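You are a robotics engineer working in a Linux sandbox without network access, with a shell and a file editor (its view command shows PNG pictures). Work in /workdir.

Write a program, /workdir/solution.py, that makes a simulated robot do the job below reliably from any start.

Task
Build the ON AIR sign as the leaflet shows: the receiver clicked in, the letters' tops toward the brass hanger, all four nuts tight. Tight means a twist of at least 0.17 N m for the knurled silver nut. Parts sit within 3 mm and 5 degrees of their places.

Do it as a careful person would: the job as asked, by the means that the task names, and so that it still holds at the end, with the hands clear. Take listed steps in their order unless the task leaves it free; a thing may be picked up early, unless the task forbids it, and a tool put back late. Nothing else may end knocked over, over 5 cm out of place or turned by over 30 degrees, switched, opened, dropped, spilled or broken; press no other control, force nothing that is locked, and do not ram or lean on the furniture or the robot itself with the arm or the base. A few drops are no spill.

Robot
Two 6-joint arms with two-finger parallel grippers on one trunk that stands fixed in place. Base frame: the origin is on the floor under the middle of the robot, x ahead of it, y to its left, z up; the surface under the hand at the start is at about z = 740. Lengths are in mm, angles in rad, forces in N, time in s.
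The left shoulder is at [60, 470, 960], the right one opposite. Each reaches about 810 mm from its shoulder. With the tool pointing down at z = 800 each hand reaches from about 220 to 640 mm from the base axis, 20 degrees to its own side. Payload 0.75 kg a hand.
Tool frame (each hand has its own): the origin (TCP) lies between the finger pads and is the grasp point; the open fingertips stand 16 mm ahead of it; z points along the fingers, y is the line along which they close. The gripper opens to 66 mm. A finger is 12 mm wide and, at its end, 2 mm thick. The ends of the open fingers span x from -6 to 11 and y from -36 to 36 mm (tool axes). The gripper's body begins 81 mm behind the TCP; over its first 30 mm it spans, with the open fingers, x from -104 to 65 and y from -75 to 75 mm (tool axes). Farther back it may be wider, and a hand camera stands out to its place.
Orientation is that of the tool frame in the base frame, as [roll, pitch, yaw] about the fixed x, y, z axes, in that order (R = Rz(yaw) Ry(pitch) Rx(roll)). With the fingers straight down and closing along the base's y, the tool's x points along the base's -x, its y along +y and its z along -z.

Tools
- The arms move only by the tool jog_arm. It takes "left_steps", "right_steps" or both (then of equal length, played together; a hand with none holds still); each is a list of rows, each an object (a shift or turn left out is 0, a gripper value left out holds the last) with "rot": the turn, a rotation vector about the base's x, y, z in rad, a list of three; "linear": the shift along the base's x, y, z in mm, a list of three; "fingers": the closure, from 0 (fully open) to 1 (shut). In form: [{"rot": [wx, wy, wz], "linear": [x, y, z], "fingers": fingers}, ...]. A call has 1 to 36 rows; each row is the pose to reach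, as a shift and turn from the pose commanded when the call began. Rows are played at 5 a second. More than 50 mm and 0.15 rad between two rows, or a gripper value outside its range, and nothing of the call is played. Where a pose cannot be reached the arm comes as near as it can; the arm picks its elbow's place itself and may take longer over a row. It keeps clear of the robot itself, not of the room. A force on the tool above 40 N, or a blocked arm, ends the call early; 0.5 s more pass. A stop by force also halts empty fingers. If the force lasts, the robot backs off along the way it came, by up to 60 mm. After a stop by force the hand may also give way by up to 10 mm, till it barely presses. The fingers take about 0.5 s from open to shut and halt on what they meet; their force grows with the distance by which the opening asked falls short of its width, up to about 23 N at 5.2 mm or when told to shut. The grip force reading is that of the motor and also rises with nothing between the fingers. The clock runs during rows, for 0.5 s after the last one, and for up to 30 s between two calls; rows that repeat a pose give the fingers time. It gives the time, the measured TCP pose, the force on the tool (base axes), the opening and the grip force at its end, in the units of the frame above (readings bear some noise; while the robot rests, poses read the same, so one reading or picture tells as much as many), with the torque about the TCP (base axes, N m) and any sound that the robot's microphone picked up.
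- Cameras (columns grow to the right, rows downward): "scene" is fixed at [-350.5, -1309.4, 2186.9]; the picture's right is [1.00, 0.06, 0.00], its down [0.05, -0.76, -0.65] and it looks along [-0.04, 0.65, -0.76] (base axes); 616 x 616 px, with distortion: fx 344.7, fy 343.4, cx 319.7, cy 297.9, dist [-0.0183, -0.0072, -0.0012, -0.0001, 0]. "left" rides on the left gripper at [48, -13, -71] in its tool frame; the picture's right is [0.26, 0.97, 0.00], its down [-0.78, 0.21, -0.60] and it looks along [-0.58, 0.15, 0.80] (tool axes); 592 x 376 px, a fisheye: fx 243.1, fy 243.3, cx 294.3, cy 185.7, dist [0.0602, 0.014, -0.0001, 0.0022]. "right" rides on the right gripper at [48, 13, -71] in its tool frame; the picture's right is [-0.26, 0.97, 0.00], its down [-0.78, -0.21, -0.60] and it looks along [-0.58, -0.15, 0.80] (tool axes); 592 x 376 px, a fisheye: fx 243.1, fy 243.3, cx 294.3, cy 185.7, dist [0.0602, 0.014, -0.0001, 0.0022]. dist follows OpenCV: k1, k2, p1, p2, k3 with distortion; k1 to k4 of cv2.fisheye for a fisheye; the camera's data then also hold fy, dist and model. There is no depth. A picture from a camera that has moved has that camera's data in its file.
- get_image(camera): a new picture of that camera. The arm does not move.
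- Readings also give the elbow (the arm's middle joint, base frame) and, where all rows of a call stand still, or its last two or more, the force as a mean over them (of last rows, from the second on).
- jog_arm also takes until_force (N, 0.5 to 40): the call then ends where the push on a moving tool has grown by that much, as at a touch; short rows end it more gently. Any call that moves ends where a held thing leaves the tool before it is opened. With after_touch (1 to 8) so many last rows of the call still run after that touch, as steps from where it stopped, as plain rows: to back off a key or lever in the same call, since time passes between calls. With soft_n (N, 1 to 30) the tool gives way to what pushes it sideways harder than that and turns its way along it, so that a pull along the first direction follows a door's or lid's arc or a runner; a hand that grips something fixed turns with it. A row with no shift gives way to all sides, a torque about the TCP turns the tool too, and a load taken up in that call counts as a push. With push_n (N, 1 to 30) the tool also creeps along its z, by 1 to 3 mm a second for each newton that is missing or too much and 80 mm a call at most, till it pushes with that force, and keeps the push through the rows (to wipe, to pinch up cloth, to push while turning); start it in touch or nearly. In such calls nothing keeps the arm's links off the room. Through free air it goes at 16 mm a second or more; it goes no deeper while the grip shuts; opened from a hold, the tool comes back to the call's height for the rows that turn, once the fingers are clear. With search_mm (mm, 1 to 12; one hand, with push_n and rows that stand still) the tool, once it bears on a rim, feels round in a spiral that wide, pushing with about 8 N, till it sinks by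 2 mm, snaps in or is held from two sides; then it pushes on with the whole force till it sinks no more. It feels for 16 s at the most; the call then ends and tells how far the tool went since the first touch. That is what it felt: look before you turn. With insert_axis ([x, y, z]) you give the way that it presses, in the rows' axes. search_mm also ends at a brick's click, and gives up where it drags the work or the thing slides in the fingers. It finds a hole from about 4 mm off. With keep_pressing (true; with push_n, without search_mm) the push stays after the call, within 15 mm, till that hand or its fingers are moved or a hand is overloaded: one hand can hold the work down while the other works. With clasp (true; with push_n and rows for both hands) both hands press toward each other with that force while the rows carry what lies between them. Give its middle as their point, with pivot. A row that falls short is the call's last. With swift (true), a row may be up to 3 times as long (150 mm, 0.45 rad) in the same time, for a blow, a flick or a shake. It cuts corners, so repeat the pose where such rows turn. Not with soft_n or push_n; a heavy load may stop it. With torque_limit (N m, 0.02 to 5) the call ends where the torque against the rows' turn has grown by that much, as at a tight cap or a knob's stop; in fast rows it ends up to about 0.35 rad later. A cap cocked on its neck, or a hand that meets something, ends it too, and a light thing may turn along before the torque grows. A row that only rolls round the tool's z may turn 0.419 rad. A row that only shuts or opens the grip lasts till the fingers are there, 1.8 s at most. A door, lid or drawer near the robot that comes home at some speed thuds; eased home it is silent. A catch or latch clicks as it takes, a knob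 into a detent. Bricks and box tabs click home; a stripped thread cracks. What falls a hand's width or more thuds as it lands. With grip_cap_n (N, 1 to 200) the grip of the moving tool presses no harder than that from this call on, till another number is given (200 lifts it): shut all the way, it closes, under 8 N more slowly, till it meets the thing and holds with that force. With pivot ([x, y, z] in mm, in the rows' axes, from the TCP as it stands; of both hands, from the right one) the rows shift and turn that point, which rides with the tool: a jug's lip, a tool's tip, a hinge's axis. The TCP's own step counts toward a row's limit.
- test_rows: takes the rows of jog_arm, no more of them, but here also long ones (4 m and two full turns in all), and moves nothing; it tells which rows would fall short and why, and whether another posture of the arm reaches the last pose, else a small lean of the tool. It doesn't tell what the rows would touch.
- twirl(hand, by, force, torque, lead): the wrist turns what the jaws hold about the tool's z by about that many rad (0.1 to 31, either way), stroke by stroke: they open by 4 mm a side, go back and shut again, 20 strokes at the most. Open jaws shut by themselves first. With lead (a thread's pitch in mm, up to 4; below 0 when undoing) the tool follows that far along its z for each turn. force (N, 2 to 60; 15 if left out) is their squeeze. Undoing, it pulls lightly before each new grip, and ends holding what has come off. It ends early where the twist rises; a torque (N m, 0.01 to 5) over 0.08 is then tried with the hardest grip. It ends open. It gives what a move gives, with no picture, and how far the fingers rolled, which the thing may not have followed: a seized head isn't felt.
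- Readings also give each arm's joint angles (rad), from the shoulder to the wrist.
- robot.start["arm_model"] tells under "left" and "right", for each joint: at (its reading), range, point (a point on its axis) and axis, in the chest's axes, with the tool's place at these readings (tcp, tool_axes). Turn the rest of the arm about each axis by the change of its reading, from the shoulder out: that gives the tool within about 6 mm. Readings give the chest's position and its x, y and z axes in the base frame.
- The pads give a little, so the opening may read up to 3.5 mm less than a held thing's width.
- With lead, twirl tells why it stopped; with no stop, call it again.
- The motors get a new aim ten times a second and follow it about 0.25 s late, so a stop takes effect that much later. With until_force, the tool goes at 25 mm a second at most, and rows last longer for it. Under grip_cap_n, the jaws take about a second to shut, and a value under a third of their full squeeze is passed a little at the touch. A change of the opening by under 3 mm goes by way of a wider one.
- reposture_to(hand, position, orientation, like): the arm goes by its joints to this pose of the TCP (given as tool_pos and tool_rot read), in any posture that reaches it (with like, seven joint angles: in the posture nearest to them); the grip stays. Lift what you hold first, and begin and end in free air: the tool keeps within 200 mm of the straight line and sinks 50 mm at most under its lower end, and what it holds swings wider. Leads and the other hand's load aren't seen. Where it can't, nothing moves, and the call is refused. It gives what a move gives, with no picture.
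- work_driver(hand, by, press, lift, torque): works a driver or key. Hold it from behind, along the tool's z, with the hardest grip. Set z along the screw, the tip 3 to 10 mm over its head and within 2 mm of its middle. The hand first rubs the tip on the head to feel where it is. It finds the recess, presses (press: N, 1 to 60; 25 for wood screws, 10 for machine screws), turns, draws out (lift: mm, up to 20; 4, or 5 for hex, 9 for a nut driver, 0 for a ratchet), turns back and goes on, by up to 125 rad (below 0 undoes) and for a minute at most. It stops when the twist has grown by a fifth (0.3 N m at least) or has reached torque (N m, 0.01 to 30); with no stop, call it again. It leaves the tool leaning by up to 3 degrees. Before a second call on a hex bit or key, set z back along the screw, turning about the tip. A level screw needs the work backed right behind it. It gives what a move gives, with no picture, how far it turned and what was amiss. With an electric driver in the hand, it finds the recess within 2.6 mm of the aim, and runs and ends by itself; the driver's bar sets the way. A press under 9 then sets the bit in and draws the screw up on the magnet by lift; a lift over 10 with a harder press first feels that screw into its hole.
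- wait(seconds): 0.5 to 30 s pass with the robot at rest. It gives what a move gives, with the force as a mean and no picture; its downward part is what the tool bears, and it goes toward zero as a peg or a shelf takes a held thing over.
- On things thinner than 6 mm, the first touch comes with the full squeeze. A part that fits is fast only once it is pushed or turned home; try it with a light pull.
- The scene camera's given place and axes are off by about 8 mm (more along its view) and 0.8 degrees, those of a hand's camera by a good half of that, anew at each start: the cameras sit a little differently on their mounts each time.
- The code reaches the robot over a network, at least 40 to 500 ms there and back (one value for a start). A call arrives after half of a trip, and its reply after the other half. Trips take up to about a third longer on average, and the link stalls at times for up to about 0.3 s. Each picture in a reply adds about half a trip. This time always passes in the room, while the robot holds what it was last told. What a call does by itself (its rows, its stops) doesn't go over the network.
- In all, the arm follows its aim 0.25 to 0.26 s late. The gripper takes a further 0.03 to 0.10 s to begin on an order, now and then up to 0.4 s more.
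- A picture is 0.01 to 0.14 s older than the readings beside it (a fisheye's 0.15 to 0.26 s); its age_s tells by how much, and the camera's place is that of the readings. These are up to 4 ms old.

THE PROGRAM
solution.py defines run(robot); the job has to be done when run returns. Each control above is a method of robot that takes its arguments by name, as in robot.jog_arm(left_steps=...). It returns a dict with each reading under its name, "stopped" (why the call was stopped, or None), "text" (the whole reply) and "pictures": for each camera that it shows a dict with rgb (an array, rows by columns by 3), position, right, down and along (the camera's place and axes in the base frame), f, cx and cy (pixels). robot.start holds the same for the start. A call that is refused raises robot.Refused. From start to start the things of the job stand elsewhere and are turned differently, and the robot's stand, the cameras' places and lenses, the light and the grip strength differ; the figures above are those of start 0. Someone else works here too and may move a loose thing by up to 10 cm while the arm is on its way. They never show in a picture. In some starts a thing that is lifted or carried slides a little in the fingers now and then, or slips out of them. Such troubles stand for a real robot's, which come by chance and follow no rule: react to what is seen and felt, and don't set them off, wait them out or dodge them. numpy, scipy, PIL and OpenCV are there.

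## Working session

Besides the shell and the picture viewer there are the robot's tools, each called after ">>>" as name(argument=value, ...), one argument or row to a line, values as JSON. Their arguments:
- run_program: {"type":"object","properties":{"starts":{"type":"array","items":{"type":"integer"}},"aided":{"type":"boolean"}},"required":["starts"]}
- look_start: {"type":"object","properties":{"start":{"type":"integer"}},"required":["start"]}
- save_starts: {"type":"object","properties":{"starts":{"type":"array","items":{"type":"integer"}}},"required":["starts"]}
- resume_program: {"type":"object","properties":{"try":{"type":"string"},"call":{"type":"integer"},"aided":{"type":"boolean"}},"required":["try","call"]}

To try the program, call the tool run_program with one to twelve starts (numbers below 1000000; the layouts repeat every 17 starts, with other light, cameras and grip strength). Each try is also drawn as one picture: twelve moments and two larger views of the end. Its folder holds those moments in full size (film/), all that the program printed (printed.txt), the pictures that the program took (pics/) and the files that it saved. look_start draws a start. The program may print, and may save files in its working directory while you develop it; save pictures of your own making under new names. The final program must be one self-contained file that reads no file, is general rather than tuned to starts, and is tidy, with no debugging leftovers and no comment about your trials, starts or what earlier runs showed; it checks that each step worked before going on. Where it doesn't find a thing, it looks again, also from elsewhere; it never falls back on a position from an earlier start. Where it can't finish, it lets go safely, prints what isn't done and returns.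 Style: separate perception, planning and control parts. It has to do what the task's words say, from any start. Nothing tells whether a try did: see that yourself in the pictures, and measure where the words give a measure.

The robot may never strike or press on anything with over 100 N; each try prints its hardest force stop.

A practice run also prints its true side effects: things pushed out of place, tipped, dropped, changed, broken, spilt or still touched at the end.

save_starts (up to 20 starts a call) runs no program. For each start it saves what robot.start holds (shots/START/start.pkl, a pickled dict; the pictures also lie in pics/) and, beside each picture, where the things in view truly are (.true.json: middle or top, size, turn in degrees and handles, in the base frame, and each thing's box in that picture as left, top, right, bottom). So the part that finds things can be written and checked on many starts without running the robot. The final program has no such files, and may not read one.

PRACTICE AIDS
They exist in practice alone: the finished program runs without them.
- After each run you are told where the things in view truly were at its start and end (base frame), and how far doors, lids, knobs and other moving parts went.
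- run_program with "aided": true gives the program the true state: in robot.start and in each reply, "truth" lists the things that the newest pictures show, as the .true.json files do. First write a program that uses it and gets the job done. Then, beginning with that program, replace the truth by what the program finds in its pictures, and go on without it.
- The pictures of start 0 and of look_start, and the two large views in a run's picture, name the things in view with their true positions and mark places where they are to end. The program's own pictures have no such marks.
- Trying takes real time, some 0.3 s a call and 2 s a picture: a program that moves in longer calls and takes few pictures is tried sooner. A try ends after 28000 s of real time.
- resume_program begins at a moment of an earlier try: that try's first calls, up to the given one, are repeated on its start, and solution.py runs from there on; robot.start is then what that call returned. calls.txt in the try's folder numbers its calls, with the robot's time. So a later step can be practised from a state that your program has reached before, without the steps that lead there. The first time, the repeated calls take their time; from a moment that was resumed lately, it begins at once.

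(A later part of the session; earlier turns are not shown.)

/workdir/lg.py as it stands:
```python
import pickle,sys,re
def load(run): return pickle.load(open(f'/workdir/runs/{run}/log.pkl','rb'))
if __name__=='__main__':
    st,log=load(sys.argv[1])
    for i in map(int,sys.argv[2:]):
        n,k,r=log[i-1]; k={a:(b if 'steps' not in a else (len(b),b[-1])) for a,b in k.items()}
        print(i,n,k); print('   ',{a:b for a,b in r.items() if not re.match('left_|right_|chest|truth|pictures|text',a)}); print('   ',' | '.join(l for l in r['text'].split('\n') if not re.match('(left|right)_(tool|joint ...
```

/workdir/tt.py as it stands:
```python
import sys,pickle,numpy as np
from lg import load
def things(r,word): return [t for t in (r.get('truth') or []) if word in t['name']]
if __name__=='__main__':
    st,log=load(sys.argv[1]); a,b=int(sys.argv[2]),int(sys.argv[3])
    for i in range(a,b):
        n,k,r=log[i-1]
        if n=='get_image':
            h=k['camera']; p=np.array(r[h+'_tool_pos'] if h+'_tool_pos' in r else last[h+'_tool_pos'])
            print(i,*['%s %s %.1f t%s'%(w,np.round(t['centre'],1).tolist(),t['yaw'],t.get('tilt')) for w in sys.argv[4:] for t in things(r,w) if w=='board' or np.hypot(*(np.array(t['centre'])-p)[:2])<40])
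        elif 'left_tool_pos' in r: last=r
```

```bash
cd /workdir && grep -v " moved [lr]\| nudge \| calib \| held " runs/008_start13/trace.txt | awk '$1>470 && $1<650' | grep -v "jog.*[0-9] $" | sed 's/stops so far.*N//' | cut -c1-150; python tt.py 008_start13 500 640 board | awk '{print $1,$3,$4,$5,$6}' | tr '\n' ';'
```

```text
472 part short 60 1.00 [-3.12  2.41  0.35]
474 part short 60 1.00 [-0.15 -0.03  0.49]
476 part short 60 0.98 [0.01 0.16 0.79]
477 grip short black spacer 17.60 18.60
483 put [-1.38  1.18  0.57] 0.34
486 part short 60 1.00 [-0.26 -0.34  0.38]
486 STEP short
486 TAKE short right [ 462.36 -159.17] lean 0.00 cost 0.00
488 part short 60 1.00 [0.19 0.   0.43]
490 part short 60 0.98 [0.18 0.19 0.76]
492 part short 60 0.95 [-0.56 -0.11  0.91]
493 grip short black spacer 17.20 18.60
495 FIT short 0 right 504.36
497 board right 88 0.78 [ 1.25 -0.96  0.62] [-0.1  -0.12  0.02]
499 board right 75 0.84 [ 0.65 -0.75  0.7 ] [0.   0.05 0.08]
503 board right 72 0.82 [-0.12 -0.38  0.56] [-0.02  0.03  0.07]
507 board right 72 0.78 [-0.67  0.54  0.28] [0.01 0.14 0.05]
507 aim short 2 h 2.2 [0.31 0.39 0.  ] yaw -0.05
509 board right 76 0.74 [ 0.44 -0.08 -0.13] [-0.11 -0.23 -0.14]
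509 depths [6.25] aside [ 1.14 -0.59] F [-3.2, -2.9, -0.7]
511 board right 76 0.86 [-0.04  0.35 -0.04] [-0.08 -0.04 -0.03]
511 depths [24.31] aside [0.34 0.44] F [3.2, 2.8, 4.6]
515 board right 84 0.94 [ 0.44 -0.6   0.25] [-0.21 -0.22 -0.05]
515 STEP plate
515 TAKE plate right [ 535.32 -392.61] lean 0.00 cost 0.59
517 panel plate 390 0.78 [ 534.56 -389.23  755.81] 0.12
519 panel plate 259 0.69 [ 536.6  -388.93  755.75] 0.12
521 panel plate 252 0.61 [ 534.98 -388.83  755.44] 0.12
522 grip lettered plate 5.60 5.60
524 FIT plate None right 536.34
526 board right 149 0.59 [ 0.94 -0.7  -0.58] [-0.24  0.25  0.12]
528 board right 159 0.65 [-0.88 -0.17  0.5 ] [-0.2   0.14 -0.03]
532 board right 157 0.67 [ 0.58 -0.23  0.57] [-0.18  0.58  0.04]
536 board right 160 0.60 [ 0.71 -0.04  0.11] [0.   0.73 0.14]
540 board right 156 0.57 [-0.23 -0.15  0.18] [-0.07  0.11 -0.12]
543 aim plate 3 h 2.9 [-0.79 -0.17 -0.02 -0.93 -0.17  0.05 -0.93 -0.07  0.03 -0.79 -0.07 -0.04] yaw -0.05
545 board right 153 0.65 [-0.16 -0.15  0.11] [-0.17  0.29  0.02]
545 depths [4.49 6.02 5.69 4.16] aside [-0.19 -0.72 -0.37 -0.73 -0.37 -0.6  -0.19 -0.59] F [0.6, 0.6, -2.4]
547 board right 151 0.60 [-0.06 -0.08  0.33] [-0.07  0.3  -0.01]
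547 depths [10.94 12.31 12.42 11.04] aside [-0.71 -0.24 -1.21 -0.25 -1.21  0.09 -0.71  0.1 ] F [2.6, 3.6, -1.4]
551 board right 167 0.50 [-0.35 -0.15  0.17] [-0.07 -0.02 -0.03]
551 STEP nut
551 TAKE nut right [ 262.73 -171.06] lean 0.00 cost 0.00
553 part nut 36 0.97 [-1.01  0.66 -0.7 ]
555 part nut 36 1.00 [ 0.83  1.38 -0.63]
557 part nut 36 1.00 [-0.77 -1.12 -0.67]
558 grip knurled nut 24.00 25.00
560 FIT nut 3 right 433.82
562 board right 58 0.91 [-0.59  0.14  0.08] [ 0.02  0.05 -0.06]
564 board right 55 0.84 [-0.38 -0.16 -0.15] [-0.05 -0.06  0.02]
568 board right 55 0.82 [-0.01  0.14 -0.19] [-0.05 -0.07  0.01]
572 board right 53 0.87 [-0.24 -0.12 -0.1 ] [-0.03 -0.04  0.01]
576 board right 55 0.84 [ 0.06 -0.06 -0.15] [-0.05 -0.07  0.02]
577 aim nut 3 h 3.7 [0.4  0.12 0.01] yaw -0.66
579 board right 53 0.83 [-0.44 -0.09 -0.19] [-0.05 -0.06 -0.13]
579 depths [0.76] aside [-0.07  0.4 ] F [-3.5, -5.2, 1.2]
581 stroke 0 5.84 [261.26 -93.21 827.1 ] [-0.2, 0.09, 0.17] 24.00
582 board right 51 0.80 [ 2.08 -4.34 -0.3 ] [-0.11 -0.09 -1.34]
586 stroke 1 4.20 [262.59 -91.   827.15] [0.11, -0.29, 0.16] 23.60
587 board right 55 0.78 [ 2.53 -0.67 -0.03] [-0.11 -0.05  0.16]
591 stroke 2 4.20 [262.09 -91.29 827.25] [0.05, -0.25, 0.12] 23.20
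592 board right 54 0.78 [-1.23  0.18 -0.2 ] [-0.18 -0.15 -0.04]
596 stroke 3 4.20 [262.1  -90.   827.93] [-0.04, 0.01, 0.18] 23.20
597 board right 56 0.75 [-0.28 -0.47 -0.01] [-0.2  -0.24 -0.06]
601 stroke 4 4.21 [260.96 -91.85 828.19] [0.04, 0.03, 0.12] 23.60
602 board right 51 0.76 [-0.59 -0.24 -0.11] [-0.12 -0.11 -0.28]
606 stroke 5 4.21 [261.76 -91.26 828.86] [0.12, -0.18, 0.14] 23.20
607 board right 56 0.75 [ 1.42 -0.93  0.5 ] [-0.17 -0.16  0.37]
611 stroke 6 4.20 [261.1  -92.08 828.52] [0.11, -0.17, -0.04] 23.20
612 board right 52 0.75 [ 0.57 -0.58 -1.14] [-0.34 -0.21 -0.26]
616 stroke 7 4.20 [261.98 -91.62 829.48] [-0.04, 0.16, 0.09] 23.20
617 board right 51 0.76 [-0.78  1.02 -0.14] [-0.05 -0.09  0.01]
621 stroke 8 3.50 [262.49 -87.89 832.16] [0.02, -0.02, -0.12] 0.00
622 board right 111 0.33 [4.37 0.14 0.71] [ 0.1  -0.12  3.35]
626 board right 100 0.56 [6.74 0.34 0.04] [0.29 0.05 4.17]
626 STEP nut
626 TAKE nut left [350.09 320.14] lean 0.00 cost 0.00
629 part nut 36 1.00 [-3.16  0.35 -0.13]
631 part nut 36 0.58 [ 0.44  0.08 -0.23]
634 part nut 36 0.89 [ 0.4   0.21 -0.37]
635 grip knurled nut 23.20 25.00
637 FIT nut 2 left 449.33
639 board left 152 0.59 [ 1.9  19.5  -2.04] [ 0.02 -0.4   0.39]
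641 board left 131 0.63 [ 0.8  -1.5  -0.93] [-0.03 -0.75 -0.22]
645 board left 128 0.62 [ 0.73 -0.03 -0.81] [-0.04 -0.71 -0.18]
649 board left 126 0.64 [ 0.23 -0.44 -0.87] [-0.03 -0.55 -0.14]
503 [343.0, -5.0, 774.0] -89.0;507 [343.0, -5.0, 774.0] -89.0;509 [343.0, -5.0, 774.0] -89.0;511 [343.0, -5.0, 774.0] -89.0;515 [343.0, -5.0, 774.0] -89.0;517 [343.0, -5.0, 774.0] -89.0;519 [343.0, -5.0, 774.0] -89.0;521 [343.0, -5.0, 774.0] -89.0;524 [343.0, -5.0, 774.0] -89.0;526 [343.0, -5.0, 774.0] -89.0;528 [343.0, -5.0, 774.0] -89.0;532 [343.0, -5.0, 774.0] -89.0;536 [343.0, -5.0, 774.0] -89.0;540 [343.0, -5.0, 774.0] -89.0;545 [343.0, -5.0, 774.0] -89.0;547 [343.0, -5.0, 774.0] -89.0;551 [343.0, -5.0, 774.0] -89.0;553 [343.0, -5.0, 774.0] -89.0;555 [343.0, -5.0, 774.0] -89.0;557 [343.0, -5.0, 774.0] -89.0;560 [343.0, -5.0, 774.0] -89.0;562 [343.0, -5.0, 774.0] -89.0;564 [343.0, -5.0, 774.0] -89.0;568 [343.0, -5.0, 774.0] -89.0;572 [343.0, -5.0, 774.0] -89.0;576 [343.0, -5.0, 774.0] -89.0;579 [343.0, -4.0, 774.0] -89.0;582 [339.0, -7.0, 774.0] -90.0;587 [338.0, -9.0, 775.0] -90.0;592 [338.0, -8.0, 775.0] -90.0;597 [338.0, -8.0, 775.0] -90.0;602 [338.0, -8.0, 775.0] -91.0;607 [337.0, -9.0, 776.0] -91.0;612 [337.0, -9.0, 775.0] -91.0;617 [338.0, -8.0, 774.0] -90.0;622 [337.0, -14.0, 774.0] -86.0;626 [337.0, -14.0, 774.0] -86.0;629 [337.0, -14.0, 774.0] -86.0;631 [337.0, -14.0, 774.0] -86.0;634 [337.0, -14.0, 774.0] -86.0;637 [337.0, -14.0, 774.0] -86.0;639 [337.0, -14.0, 774.0] -86.0;
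```

```bash
cd /workdir && ls -la . src runs && wc -l src/*.py && cat build.sh
```

```text
.:
total 316
drwxr-xr-x  9 agent agent   4096 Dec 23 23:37 .
drwxr-xr-x 22 root  root    4096 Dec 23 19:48 ..
-rw-r--r--  1 agent agent   1792 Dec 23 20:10 an2.py
-rw-r--r--  1 agent agent   1396 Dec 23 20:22 ba2.py
-rw-r--r--  1 agent agent   3520 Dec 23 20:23 ba3.py
-rw-r--r--  1 agent agent   2960 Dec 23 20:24 ba4.py
-rw-r--r--  1 agent agent   5052 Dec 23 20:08 board.py
-rw-r--r--  1 agent agent    762 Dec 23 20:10 board2.py
-rwxr-xr-x  1 agent agent    627 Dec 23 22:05 build.sh
-rw-r--r--  1 agent agent   1002 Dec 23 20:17 cal.py
-rw-r--r--  1 agent agent   2358 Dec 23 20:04 data.py
-rw-r--r--  1 agent agent   2879 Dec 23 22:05 dv.py
-rw-r--r--  1 agent agent   4192 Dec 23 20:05 edge.py
-rw-r--r--  1 agent agent   1617 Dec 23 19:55 explib.py
-rw-r--r--  1 agent agent   3353 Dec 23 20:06 fing.py
-rw-r--r--  1 agent agent   1114 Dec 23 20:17 frame.py
-rw-r--r--  1 agent agent   1443 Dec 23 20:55 jm.py
-rw-r--r--  1 agent agent   2034 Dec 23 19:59 kin.py
-rw-r--r--  1 agent agent   1898 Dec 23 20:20 lay.py
-rw-r--r--  1 agent agent    523 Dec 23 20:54 lg.py
drwxr-xr-x  2 agent agent   4096 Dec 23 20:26 old
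drwxr-xr-x  2 agent agent   4096 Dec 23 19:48 pics
drwxr-xr-x 32 agent agent   4096 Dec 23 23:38 runs
drwxr-xr-x 19 agent agent   4096 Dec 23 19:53 shots
-rw-r--r--  1 agent agent 108142 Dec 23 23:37 solution.py
drwxr-xr-x  2 agent agent   4096 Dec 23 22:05 src
drwxr-xr-x  3 agent agent   4096 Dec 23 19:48 start0
-rw-r--r--  1 agent agent    707 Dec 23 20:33 t1.py
-rw-r--r--  1 agent agent    201 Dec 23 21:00 t10.py
-rw-r--r--  1 agent agent    896 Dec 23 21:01 t11.py
-rw-r--r--  1 agent agent    479 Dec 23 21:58 t12.py
-rw-r--r--  1 agent agent   1282 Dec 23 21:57 t13.py
-rw-r--r--  1 agent agent   1327 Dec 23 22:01 t14.py
-rw-r--r--  1 agent agent    683 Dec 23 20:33 t2.py
-rw-r--r--  1 agent agent    549 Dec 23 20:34 t3.py
-rw-r--r--  1 agent agent    837 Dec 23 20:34 t4.py
-rw-r--r--  1 agent agent   1012 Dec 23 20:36 t5.py
-rw-r--r--  1 agent agent   1071 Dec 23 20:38 t6.py
-rw-r--r--  1 agent agent    456 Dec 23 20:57 t7.py
-rw-r--r--  1 agent agent    503 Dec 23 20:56 t8.py
-rw-r--r--  1 agent agent   1666 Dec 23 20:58 t9.py
drwxr-xr-x  2 agent agent   4096 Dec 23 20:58 tmp
-rw-r--r--  1 agent agent    652 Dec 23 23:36 tt.py
-rw-r--r--  1 agent agent    737 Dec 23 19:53 view.py
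-rw-r--r--  1 agent agent   1491 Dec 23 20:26 x1.py
-rw-r--r--  1 agent agent   7425 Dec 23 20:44 x2.py
-rw-r--r--  1 agent agent   7041 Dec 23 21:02 x3.py
-rw-r--r--  1 agent agent    782 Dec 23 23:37 x4.py

runs:
total 128
drwxr-xr-x 32 agent agent 4096 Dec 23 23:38 .
drwxr-xr-x  9 agent agent 4096 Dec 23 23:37 ..
drwxr-xr-x  4 agent agent 4096 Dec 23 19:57 002_start0
drwxr-xr-x  4 agent agent 4096 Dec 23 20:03 003_start10
drwxr-xr-x  4 agent agent 4096 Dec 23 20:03 003_start16
drwxr-xr-x  4 agent agent 4096 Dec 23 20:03 003_start3
drwxr-xr-x  4 agent agent 4096 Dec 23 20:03 003_start6
drwxr-xr-x  4 agent agent 4096 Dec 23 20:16 004_start10
drwxr-xr-x  4 agent agent 4096 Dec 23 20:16 004_start6
drwxr-xr-x  4 agent agent 4096 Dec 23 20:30 005_start0
drwxr-xr-x  4 agent agent 4096 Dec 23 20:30 005_start1
drwxr-xr-x  4 agent agent 4096 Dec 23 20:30 005_start11
drwxr-xr-x  4 agent agent 4096 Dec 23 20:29 005_start12
drwxr-xr-x  4 agent agent 4096 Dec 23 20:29 005_start13
drwxr-xr-x  4 agent agent 4096 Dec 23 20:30 005_start15
drwxr-xr-x  4 agent agent 4096 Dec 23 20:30 005_start2
drwxr-xr-x  4 agent agent 4096 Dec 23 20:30 005_start4
drwxr-xr-x  4 agent agent 4096 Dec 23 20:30 005_start5
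drwxr-xr-x  4 agent agent 4096 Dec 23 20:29 005_start7
drwxr-xr-x  4 agent agent 4096 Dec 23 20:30 005_start8
drwxr-xr-x  4 agent agent 4096 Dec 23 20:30 005_start9
drwxr-xr-x  4 agent agent 4096 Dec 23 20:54 006_start23
drwxr-xr-x  4 agent agent 4096 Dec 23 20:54 006_start6
drwxr-xr-x  4 agent agent 4096 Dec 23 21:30 007_start23
drwxr-xr-x  4 agent agent 4096 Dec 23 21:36 007_start40
drwxr-xr-x  4 agent agent 4096 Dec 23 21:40 007_start57
drwxr-xr-x  4 agent agent 4096 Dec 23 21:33 007_start6
drwxr-xr-x  4 agent agent 4096 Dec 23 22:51 008_start13
drwxr-xr-x  4 agent agent 4096 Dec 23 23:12 008_start2
drwxr-xr-x  4 agent agent 4096 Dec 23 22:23 008_start3
drwxr-xr-x  4 agent agent 4096 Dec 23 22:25 008_start6
drwxr-xr-x  4 agent agent 4096 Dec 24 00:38 009_start2

src:
total 116
drwxr-xr-x 2 agent agent  4096 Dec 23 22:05 .
drwxr-xr-x 9 agent agent  4096 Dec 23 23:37 ..
-rw-r--r-- 1 agent agent  5073 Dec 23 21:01 a_geometry.py
-rw-r--r-- 1 agent agent  4075 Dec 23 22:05 b_kit.py
-rw-r--r-- 1 agent agent 15965 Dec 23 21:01 c_edges.py
-rw-r--r-- 1 agent agent  3699 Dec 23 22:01 d_calib.py
-rw-r--r-- 1 agent agent  3183 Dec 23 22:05 dev.py
-rw-r--r-- 1 agent agent 13133 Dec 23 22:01 e_find.py
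-rw-r--r-- 1 agent agent  7049 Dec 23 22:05 f_scene.py
-rw-r--r-- 1 agent agent 18187 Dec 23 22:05 g_plan.py
-rw-r--r-- 1 agent agent 10134 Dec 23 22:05 h_control.py
-rw-r--r-- 1 agent agent 14977 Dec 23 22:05 i_job.py
  157 src/a_geometry.py
   72 src/b_kit.py
  340 src/c_edges.py
   75 src/d_calib.py
   81 src/dev.py
  268 src/e_find.py
  142 src/f_scene.py
  356 src/g_plan.py
  198 src/h_control.py
  324 src/i_job.py
 2013 total
#!/bin/bash
# ./build.sh [RUN CALL [extra.py]] -> dev build with recorder (optionally with a snapshot for resume_program)
cd /workdir; cat src/[a-z]_*.py src/dev.py > solution.py
if [ -n "$1" ]; then python - "$1" "$2" <<'P'
import pickle,sys,zlib,base64
S=pickle.load(open(f'runs/{sys.argv[1]}/snaps.pkl','rb'))
open('solution.py','a').write('\nRESUME = %r\n'%base64.b64encode(zlib.compress(pickle.dumps(S[int(sys.argv[2])],protocol=4))).decode())
P
fi
[ -n "$3" ] && cat $3 >> solution.py
python -c "import ast;ast.parse(open('solution.py').read())"; python -m pyflakes solution.py 2>/dev/null | grep -v "REC\|BUILDER"; true
```

```bash
cd /workdir && cat src/a_geometry.py src/b_kit.py src/h_control.py
```

```text
"""Builds the ON AIR sign.

Parts of this file: geometry and the kit's measures, perception, planning, control, the job.
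Lengths are in mm, angles in rad. A pose is a 4 x 4 matrix; a step is six numbers, a shift and
a rotation vector in the pose's own axes.
"""
import functools
import itertools
from dataclasses import dataclass, field

import cv2
import numpy as np
from scipy.spatial.transform import Rotation

# =====================================================================================
# Geometry
# =====================================================================================

HANDS = ("left", "right")
UP = np.array([0.0, 0.0, 1.0])
norm = np.linalg.norm


def rot(vector):
    return cv2.Rodrigues(np.array(vector, float))[0]


def rotvec(matrix):
    return Rotation.from_matrix(matrix).as_rotvec()


def rot_x(angle):
    return rot([angle, 0, 0])


def rot_y(angle):
    return rot([0, angle, 0])


def rot_z(angle):
    return rot([0, 0, angle])


def pose(position=(0, 0, 0), axes=None):
    result = np.eye(4)
    result[:3, 3] = position
    if axes is not None:
        result[:3, :3] = axes
    return result


def level_pose(xy, z, yaw=0.0):
    return pose([xy[0], xy[1], z], rot_z(yaw))


def inverse(a):
    return pose(-a[:3, :3].T @ a[:3, 3], a[:3, :3].T)


def stepped(a, step):
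    return a @ pose(step[:3], rot(step[3:]))


def step_between(a, b):
    change = inverse(a) @ b
    return np.r_[change[:3, 3], rotvec(change[:3, :3])]


def raised(a, height):
    return pose([0, 0, height]) @ a


def blend(a, b, share):
    return stepped(a, share * step_between(a, b))


def carry(a, points):
    return np.asarray(points, float) @ a[:3, :3].T + a[:3, 3]


def adjoint(a):
    """Turns a step in the axes of `a` into the same motion in the axes that `a` is given in."""
    axes = a[:3, :3]
    return np.block([[axes, np.cross(a[:3, 3], axes.T).T], [np.zeros((3, 3)), axes]])


def yaw_of(a):
    return float(np.arctan2(a[1, 0], a[0, 0]))


def lean_of(a):
    return float(np.arccos(np.clip(abs(a[2, 2]), 0, 1)))


def wrapped(angle, period=2 * np.pi):
    return (angle + period / 2) % period - period / 2


def spread(shift, height, lean, yaw):
    """Covariance of a step, from its standard deviations."""
    return np.diag(np.square([shift, shift, height, lean, lean, yaw]))


class Kinematics:
    """One arm as its motors see it: joint angles to the tool's pose and back."""

    UPPER_ARM, FOREARM, HAND = np.array([60.0, 0.0, 300.0]), 300.0, 199.7
    TOOL_AXES = np.array([[0.0, 0, 1], [0, 1, 0], [-1, 0, 0]])
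    LOW = np.array([-3.0, -1.75, 0.45, -3.0, -1.75, -2.95])
    HIGH = np.array([3.0, 1.18, 3.0, 3.0, 2.12, 2.95])

    def __init__(self, hand):
        self.sign = -1 if hand == "left" else 1
        self.shoulder = np.array([60.0, -470.0 * self.sign, 960.0])

    def forward(self, q):
        axes = rot_z(self.sign * q[0]) @ rot_y(q[1])
        elbow = self.shoulder + axes @ self.UPPER_ARM
        axes = axes @ rot_y(q[2] - np.pi / 2)
        wrist = elbow + self.FOREARM * axes[:, 0]
        axes = axes @ rot_x(self.sign * q[3]) @ rot_y(q[4]) @ rot_x(self.sign * q[5])
        return pose(wrist + self.HAND * axes[:, 0], axes @ self.TOOL_AXES)

    def backward(self, tool):
        """Joint angles with the elbow up, or None where the wrist is out of reach."""
        wrist = tool[:3, 3] - self.HAND * tool[:3, 2] - self.shoulder
        far, upper, fore = norm(wrist), norm(self.UPPER_ARM), self.FOREARM
        if not 50 < far < upper + fore:
            return None
        heading = np.arctan2(wrist[1], wrist[0])
        kink = np.arctan2(self.UPPER_ARM[0], self.UPPER_ARM[2])
        rise = np.arcsin(wrist[2] / far) + np.arccos((upper**2 + far**2 - fore**2) / (2 * upper * far))
        shoulder = np.pi / 2 - kink - rise
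        elbow = np.pi + kink - np.arccos((upper**2 + fore**2 - far**2) / (2 * upper * fore))
        rest = (rot_z(heading) @ rot_y(shoulder + elbow - np.pi / 2)).T @ tool[:3, :3] @ self.TOOL_AXES.T
        return np.array([self.sign * heading, shoulder, elbow,
                         self.sign * np.arctan2(rest[1, 0], -rest[2, 0]),
                         np.arccos(np.clip(rest[0, 0], -1, 1)),
                         self.sign * np.arctan2(rest[0, 1], rest[0, 2])])

    def slopes(self, q, point):
        """How a point on the tool shifts, and the tool turns about the vertical, with each joint."""
        here = self.forward(q)
        moved = [self.forward(q + 1e-5 * unit) for unit in np.eye(6)]
        return np.array([np.r_[carry(there, point) - carry(here, point), rotvec(there[:3, :3] @ here[:3, :3].T)[2]]
                         for there in moved]).T / 1e-5

    def allows(self, q):
        return q is not None and bool(np.all(q > self.LOW) and np.all(q < self.HIGH)) \
            and q[4] > 0.3 and abs(q[3]) < 1.5


def tool_pose(position, yaw=0.0, lean=0.0):
    """Fingers down with the camera looking along `yaw`, then leaning that way by `lean`."""
    return pose(position, rot_z(yaw) @ rot_y(-lean) @ np.diag([-1.0, 1.0, -1.0]))


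# =====================================================================================
# The kit. A thing's own frame has its origin in the middle of its top face; the board's
# +y points to the hanger, the plate's +y to the tops of the letters.
# =====================================================================================

TABLE, TABLE_EDGE = 740.0, 200.0
PANEL = (100.0, 75.0)
HANGER = (14.0, 12.0), (0.0, 87.0)
WINDOW = (72.0, 47.0)
SHEET = 5.0
STUDS = np.array([[84.0, 59.0], [-84.0, 59.0], [-84.0, -59.0], [84.0, -59.0]])
STUD_RADIUS, STUD_HEIGHT = 3.0, 55.0
SOCKET_AT, SOCKET_OUTER, SOCKET_INNER, SOCKET_HEIGHT = (0.0, -18.0), (25.6, 15.6), (22.8, 12.8), 6.0
RECEIVER = (22.0, 12.0)
HEIGHT = {"board": 14.0, "receiver": 17.0, "long": 25.0, "short": 14.0, "nut": 14.0, "frame": SHEET, "plate": SHEET}
RADIUS = {"long": 9.5, "short": 9.3, "nut": 12.5, "receiver": 25.0}
FACE_RADIUS = {"long": 9.55, "short": 9.3, "nut": 11.75}
BORE = {"long": 3.4, "short": 3.4, "frame": 3.5}
ROUND, PANELS = ("long", "short", "nut"), ("frame", "plate")
NAMES = {"board": "back board", "receiver": "receiver", "long": "long silver spacer", "frame": "gold frame",
         "short": "short black spacer", "plate": "lettered plate", "nut": "knurled nut"}
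# The height of each part's top face over the board's, once it is in its place.
SEAT = {"receiver": 17.0, "long": 25.0, "frame": 30.0, "short": 44.0, "plate": 49.0, "nut": 63.0}
# How far each part goes down from meeting the studs' tips, or the socket's rim, to its place.
ENTRY = {kind: (SOCKET_HEIGHT if kind == "receiver" else STUD_HEIGHT) - SEAT[kind] + HEIGHT[kind] for kind in SEAT}

# The wooden H that the frame or the plate comes on: its bars' half sizes and middles.
REST_BARS = [((7, 80), (55, 0)), ((7, 80), (-55, 0)), ((55, 7), (0, 0))]
REST_HEIGHT = 14.0

LETTER_RADIUS, LETTER_AXIS, LETTER_FOOT = 2.8, 10.0, 3.0
LETTER_STROKES = [(-42.9, 22.9, -42.9, 42.0), (-10.9, 22.9, -10.9, 42.0), (-35.3, 50.0, -17.3, 50.0),
                  (11.0, 4.9, 11.0, 53.0), (43.1, 4.9, 43.1, 53.0), (18.6, 48.9, 35.6, 8.8),
                  (-59.6, -51.8, -44.2, -7.4), (-22.1, -52.4, -37.3, -8.1), (-48.3, -38.8, -31.3, -38.8),
                  (0.0, -52.1, 0.0, -5.1), (24.0, -52.1, 24.0, -5.1), (28.8, -7.9, 41.8, -7.9),
                  (28.8, -30.0, 41.8, -29.6), (40.3, -36.6, 53.1, -51.9)]
LETTER_BOWS = [(-26.9, 24.7, 16.6, 200, 340), (42.0, -18.9, 10.7, -80, 80)]

# The fingers in tool axes, as (x, distance outward from half the opening, z).
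FINGERTIP = 16.35
FINGER_HULLS = [
    [(-1.1, 0, 16.3), (9, 0, 16.3), (-0.5, 2, 16.3), (9, 2, 16.3), (-26.5, 7.3, -54), (20, 5.8, -40),
     (20, 27, -40), (-20, 27, -50), (20, 7.6, -58), (-24, 7.8, -59)],
    [(19, 5.8, -38), (19, 27, -38), (25, 6.5, -45), (25, 28, -45), (28.5, 7, -53), (28.5, 29, -53),
     (26, 8, -61), (26, 30, -61), (10, 7, -55), (10, 28, -55)],
    [(-26, 7.3, -55), (23, 7.5, -58), (23, 31, -58), (-26, 30, -55), (-20, 8, -70), (23, 8, -72),
     (23, 32, -72), (-20, 30, -70)]]
GRIPPER_BOXES = [((-104, -75, -111), (65, 75, -81)), ((28, -36, -85), (66, 36, -62))]
OPEN = 66.0


def mouths(kind):
    """The points on a part's underside at which it meets the studs or the socket."""
    places = STUDS if kind in PANELS else np.zeros((1, 2))
    return np.c_[places, np.full(len(places), -HEIGHT[kind])]


def letter_spine(pitch=2.5):
    """Points along the middle of the letters, and the direction of the stroke at each."""
    points, along = [], []
    for stroke in LETTER_STROKES:
        a, b = np.array(stroke[:2]), np.array(stroke[2:])
        count = int(norm(b - a) / pitch)
        points.append(a + (np.arange(count)[:, None] + 0.5) / count * (b - a))
        along.append(np.tile((b - a) / norm(b - a), (count, 1)))
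    for x, y, radius, first, last in LETTER_BOWS:
        angle = np.radians(np.linspace(first, last, int(35 / pitch)))
        points.append(np.c_[x + radius * np.cos(angle), y + radius * np.sin(angle)])
        along.append(np.c_[-np.sin(angle), np.cos(angle)])
    return np.vstack(points), np.vstack(along)


# =====================================================================================
# Control
# =====================================================================================

class Trouble(Exception):
    """A step did not work out."""


@dataclass
class Slack:
    """How far a tool may be from its goal."""
    shift: float
    height: float
    lean: float
    yaw: float


class Arms:
    """Moves the arms in true poses, making up for their calibrated errors and their joints' friction."""

    def __init__(self, robot, calibration):
        self.robot, self.calibration = robot, calibration
        self.q, self.reading, self._blind = {}, None, {}
        self.lag = {hand: np.zeros(6) for hand in HANDS}
        self._read(robot.start)
        self.nominal_mount = {hand: inverse(calibration.kinematics[hand].forward(self.q[hand]))
                              @ self._camera_pose(robot.start["pictures"][hand]) for hand in HANDS}
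        calibration.mount = dict(self.nominal_mount)

    @staticmethod
    def _camera_pose(picture):
        axes = Rotation.from_matrix(np.c_[picture["right"], picture["down"], picture["along"]]).as_matrix()
        return pose(picture["position"], axes)

    def _read(self, reply):
        self.reading = reply
        for hand in HANDS:
            axes = Rotation.from_euler("xyz", reply[hand + "_tool_rot"]).as_matrix()
            q = self.calibration.kinematics[hand].backward(pose(reply[hand + "_tool_pos"], axes))
            self.q[hand] = np.delete(reply[hand + "_joint angles"], 2) if q is None else q
        return reply

    def tool(self, hand):
        return self.calibration.tool(hand, self.q[hand])

    def gap(self, hand):
        return self.reading[hand + "_finger_gap"]

    def look(self, hand):
        picture = self.robot.get_image(camera=hand)["pictures"][hand]
        q = self.calibration.kinematics[hand].backward(self._camera_pose(picture) @ inverse(self.nominal_mount[hand]))
        self.q[hand] = self.q[hand] if q is None else q
        image = cv2.GaussianBlur(np.asarray(picture["rgb"], np.float32), (0, 0), 0.7)
        return self.prepare(View(hand, self.q[hand], self.gap(hand), Lens(picture), image))

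    def prepare(self, view):
        mount = self.calibration.mount[view.hand]
        key = (round(view.gap), mount.tobytes())
        if key not in self._blind:
            self._blind[key] = view.lens.blind(mount, view.gap)
        view.blind = self._blind[key]
        view.wood = table_colour(view, self.calibration.camera(view))
        return view

    def _sag(self, hand, q):
        """How far the joints' commands lie from their readings by gravity, and by friction on top of that."""
        kinematics = self.calibration.kinematics[hand]
        reach = norm((carry(kinematics.forward(q), -kinematics.HAND * UP) - kinematics.shoulder)[:2]) / 500
        return (np.array([0.0, 0.005 - 0.0256 * reach, -0.013, -0.001, 0.004, 0.005]),
                np.array([0.0035, 0.0139 * reach - 0.001, 0.0075, 0.0025, 0.0025, 0.0048]))

    def _jog(self, hand, rows, opening=None, **options):
        if opening is not None:
            rows = [dict(row, fingers=float(np.clip(1 - opening / OPEN, 0, 1))) for row in rows]
        reply = self._read(self.robot.jog_arm(**{hand + "_steps": rows}, **options))
        if reply["stopped"] or "push_n" in options:
            self.lag[hand] = -self._sag(hand, self.q[hand])[0]
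        trace_jog(self, hand, options, reply)
        if reply["stopped"] and not options:
            raise Trouble(f"the {hand} arm stopped: {reply['stopped']}")
        return reply

    def _play(self, hand, aims, opening=None, trust=0.5, **options):
        """Aims the joints at these readings, a row each. `trust`: the share of a miss that is taken for lag."""
        kinematics = self.calibration.kinematics[hand]
        origin = kinematics.forward(self.q[hand] + self._sag(hand, self.q[hand])[0] + self.lag[hand])
        commands = [kinematics.forward(q + self._sag(hand, q)[0]) for q in aims]
        rows = [{"linear": (command[:3, 3] - origin[:3, 3]).tolist(),
                 "rot": rotvec(command[:3, :3] @ origin[:3, :3].T).tolist()} for command in commands]
        reply = self._jog(hand, rows, opening, **options)
        if not reply["stopped"]:
            self.lag[hand] = trust * np.clip(aims[-1] - self.q[hand], -0.06, 0.06)
        return reply

    def _through(self, hand, targets, opening=None, trust=0.5, **options):
        """Leads each joint by its friction while it moves, and leaves it unloaded at the end."""
        aims, previous, lead = [], self.q[hand], np.zeros(6)
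        for q in targets:
            moving = np.abs(q - previous) > 0.0007
            lead = np.where(moving, np.sign(q - previous), lead)
            previous = np.where(moving, q, previous)
            aims.append(q + lead * self._sag(hand, q)[1])
        aims += [aims[-1], aims[-1], targets[-1]]
        while aims:
            count = 30 if len(aims) > 36 else 36
            batch, aims = aims[:count], aims[count:]
            reply = self._play(hand, batch, opening, 1.0 if aims else trust, **options)
            if reply["stopped"]:
                break
        return reply

    def follow(self, hand, path, pace=36.0, opening=None, **options):
        """Moves along these tool poses, `pace` mm a row at the most. Gives the last reply."""
        lengths = [max(norm(step[:3]), norm(step[3:]) * 320, 1e-6) for step in map(step_between, path, path[1:])]
        marks = np.r_[0, np.cumsum(lengths)]
        count = int(np.ceil(marks[-1] / pace))
        strides = np.r_[0.35, 0.8, np.ones(count - 2), 0.8, 0.35, 0.1] if count > 2 else np.ones(count)
        targets = []
        for mark in np.cumsum(strides) / strides.sum() * marks[-1]:
            i = min(np.searchsorted(marks, mark) - 1, len(lengths) - 1)
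            targets.append(self.calibration.joints(hand, blend(path[i], path[i + 1], (mark - marks[i]) / lengths[i])))
        if any(q is None for q in targets):
            raise Trouble("a pose was out of reach")
        reply = self._through(hand, targets, opening, **options)
        trace("moved", hand, path[-1][:3, 3], "by", float(marks[-1]), "miss", self.tool(hand)[:3, 3] - path[-1][:3, 3], np.degrees(step_between(path[-1], self.tool(hand))[3:]))
        return reply

    def move(self, hand, goal, pace=20.0, **options):
        return self.follow(hand, [self.tool(hand), goal], pace, **options)

    def _corrections(self, hand, goal, point, slack):
        """The joint changes that bring a point on the tool to its place; joints that are near enough rest."""
        q, aim = self.q[hand], self.calibration.joints(hand, goal)
        if aim is None:
            raise Trouble("a pose was out of reach")
        slopes = self.calibration.kinematics[hand].slopes(q, point)
        change = np.where(np.abs(aim - q) > slack.lean, aim - q, 0.0)
        free = [0, 1, 2, 5]
        change[free] = 0
        miss = np.r_[carry(goal, point) - carry(self.tool(hand), point), rotvec(goal[:3, :3] @ self.tool(hand)[:3, :3].T)[2]]
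        change[free] = np.linalg.solve(slopes[:, free], miss - slopes @ change)
        if abs(change[5]) < slack.yaw:
            change[5] = 0
            change[:3] = np.linalg.solve(slopes[:3, :3], miss[:3] - slopes[:3, 3:] @ change[3:])
        dip = slopes[:3, 1] / norm(slopes[:3, 1])
        if abs(change[0]) * norm(slopes[:3, 0]) < slack.shift:
            change[0] = 0
        if abs(change[2]) * norm(np.cross(slopes[:3, 2], dip)) < slack.shift:
            change[2] = 0
        change[1] = (miss[2] - np.delete(slopes[2] * change, 1).sum()) / slopes[2, 1]
        if abs(change[1] * slopes[2, 1]) < slack.height:
            change[1] = 0
        return change

    def settle(self, hand, goal, slack, point=(0, 0, 0), tries=6):
        """Nudges the joints one by one till the tool is there. Gives the number of nudges."""
        for nudges in range(tries):
            change, before = self._corrections(hand, goal, point, slack), self.q[hand]
            if not change.any():
                return nudges
            self._through(hand, [before + change * share for share in (0.6, 1.0)])
            trace("nudge", 1000 * change, 1000 * (self.q[hand] - before), carry(self.tool(hand), point) - carry(goal, point))
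        return tries

    def dip_line(self, hand, point):
        """The way that a point on the tool goes for each mm that the shoulder alone lowers it."""
        slope = self.calibration.kinematics[hand].slopes(self.q[hand], point)[:3, 1]
        return slope / -slope[2]

    def dip(self, hand, depth, point):
        """Lowers the tool by the shoulder joint alone, which keeps it to its line within a fraction of a mm."""
        slope = self.calibration.kinematics[hand].slopes(self.q[hand], point)[2, 1]
        change = -depth / slope * np.eye(6)[1]
        self._through(hand, [self.q[hand] + share * change for share in np.linspace(0.1, 1, 5)], trust=1.0)

    def set_opening(self, hand, opening, **options):
        return self._jog(hand, [{}] * 3, opening, **options)

    def press(self, hand, force, rows=3, **options):
        """Presses along the fingers with this force."""
        return self._jog(hand, [{}] * rows, push_n=force, **options)

    def feel_in(self, hand, width):
        """Presses down and feels round for the hole."""
        return self.press(hand, 9, search_mm=width, insert_axis=[0, 0, -1])

    def roll_room(self, hand):
        """How far the wrist can still turn clockwise, and anticlockwise, as seen from behind the tool."""
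        roll = self.calibration.kinematics[hand].sign * self.q[hand][5]
        return Kinematics.HIGH[5] - roll, roll - Kinematics.LOW[5]

    def roll(self, hand, angle, pace=0.13, **options):
        """Turns the wrist's last joint alone, clockwise as seen from behind the tool."""
        change = self.calibration.kinematics[hand].sign * angle * np.eye(6)[5]
        shares = np.linspace(0, 1, int(abs(angle) / pace) + 2)[1:]
        return self._through(hand, [self.q[hand] + share * change for share in shares], **options)
```

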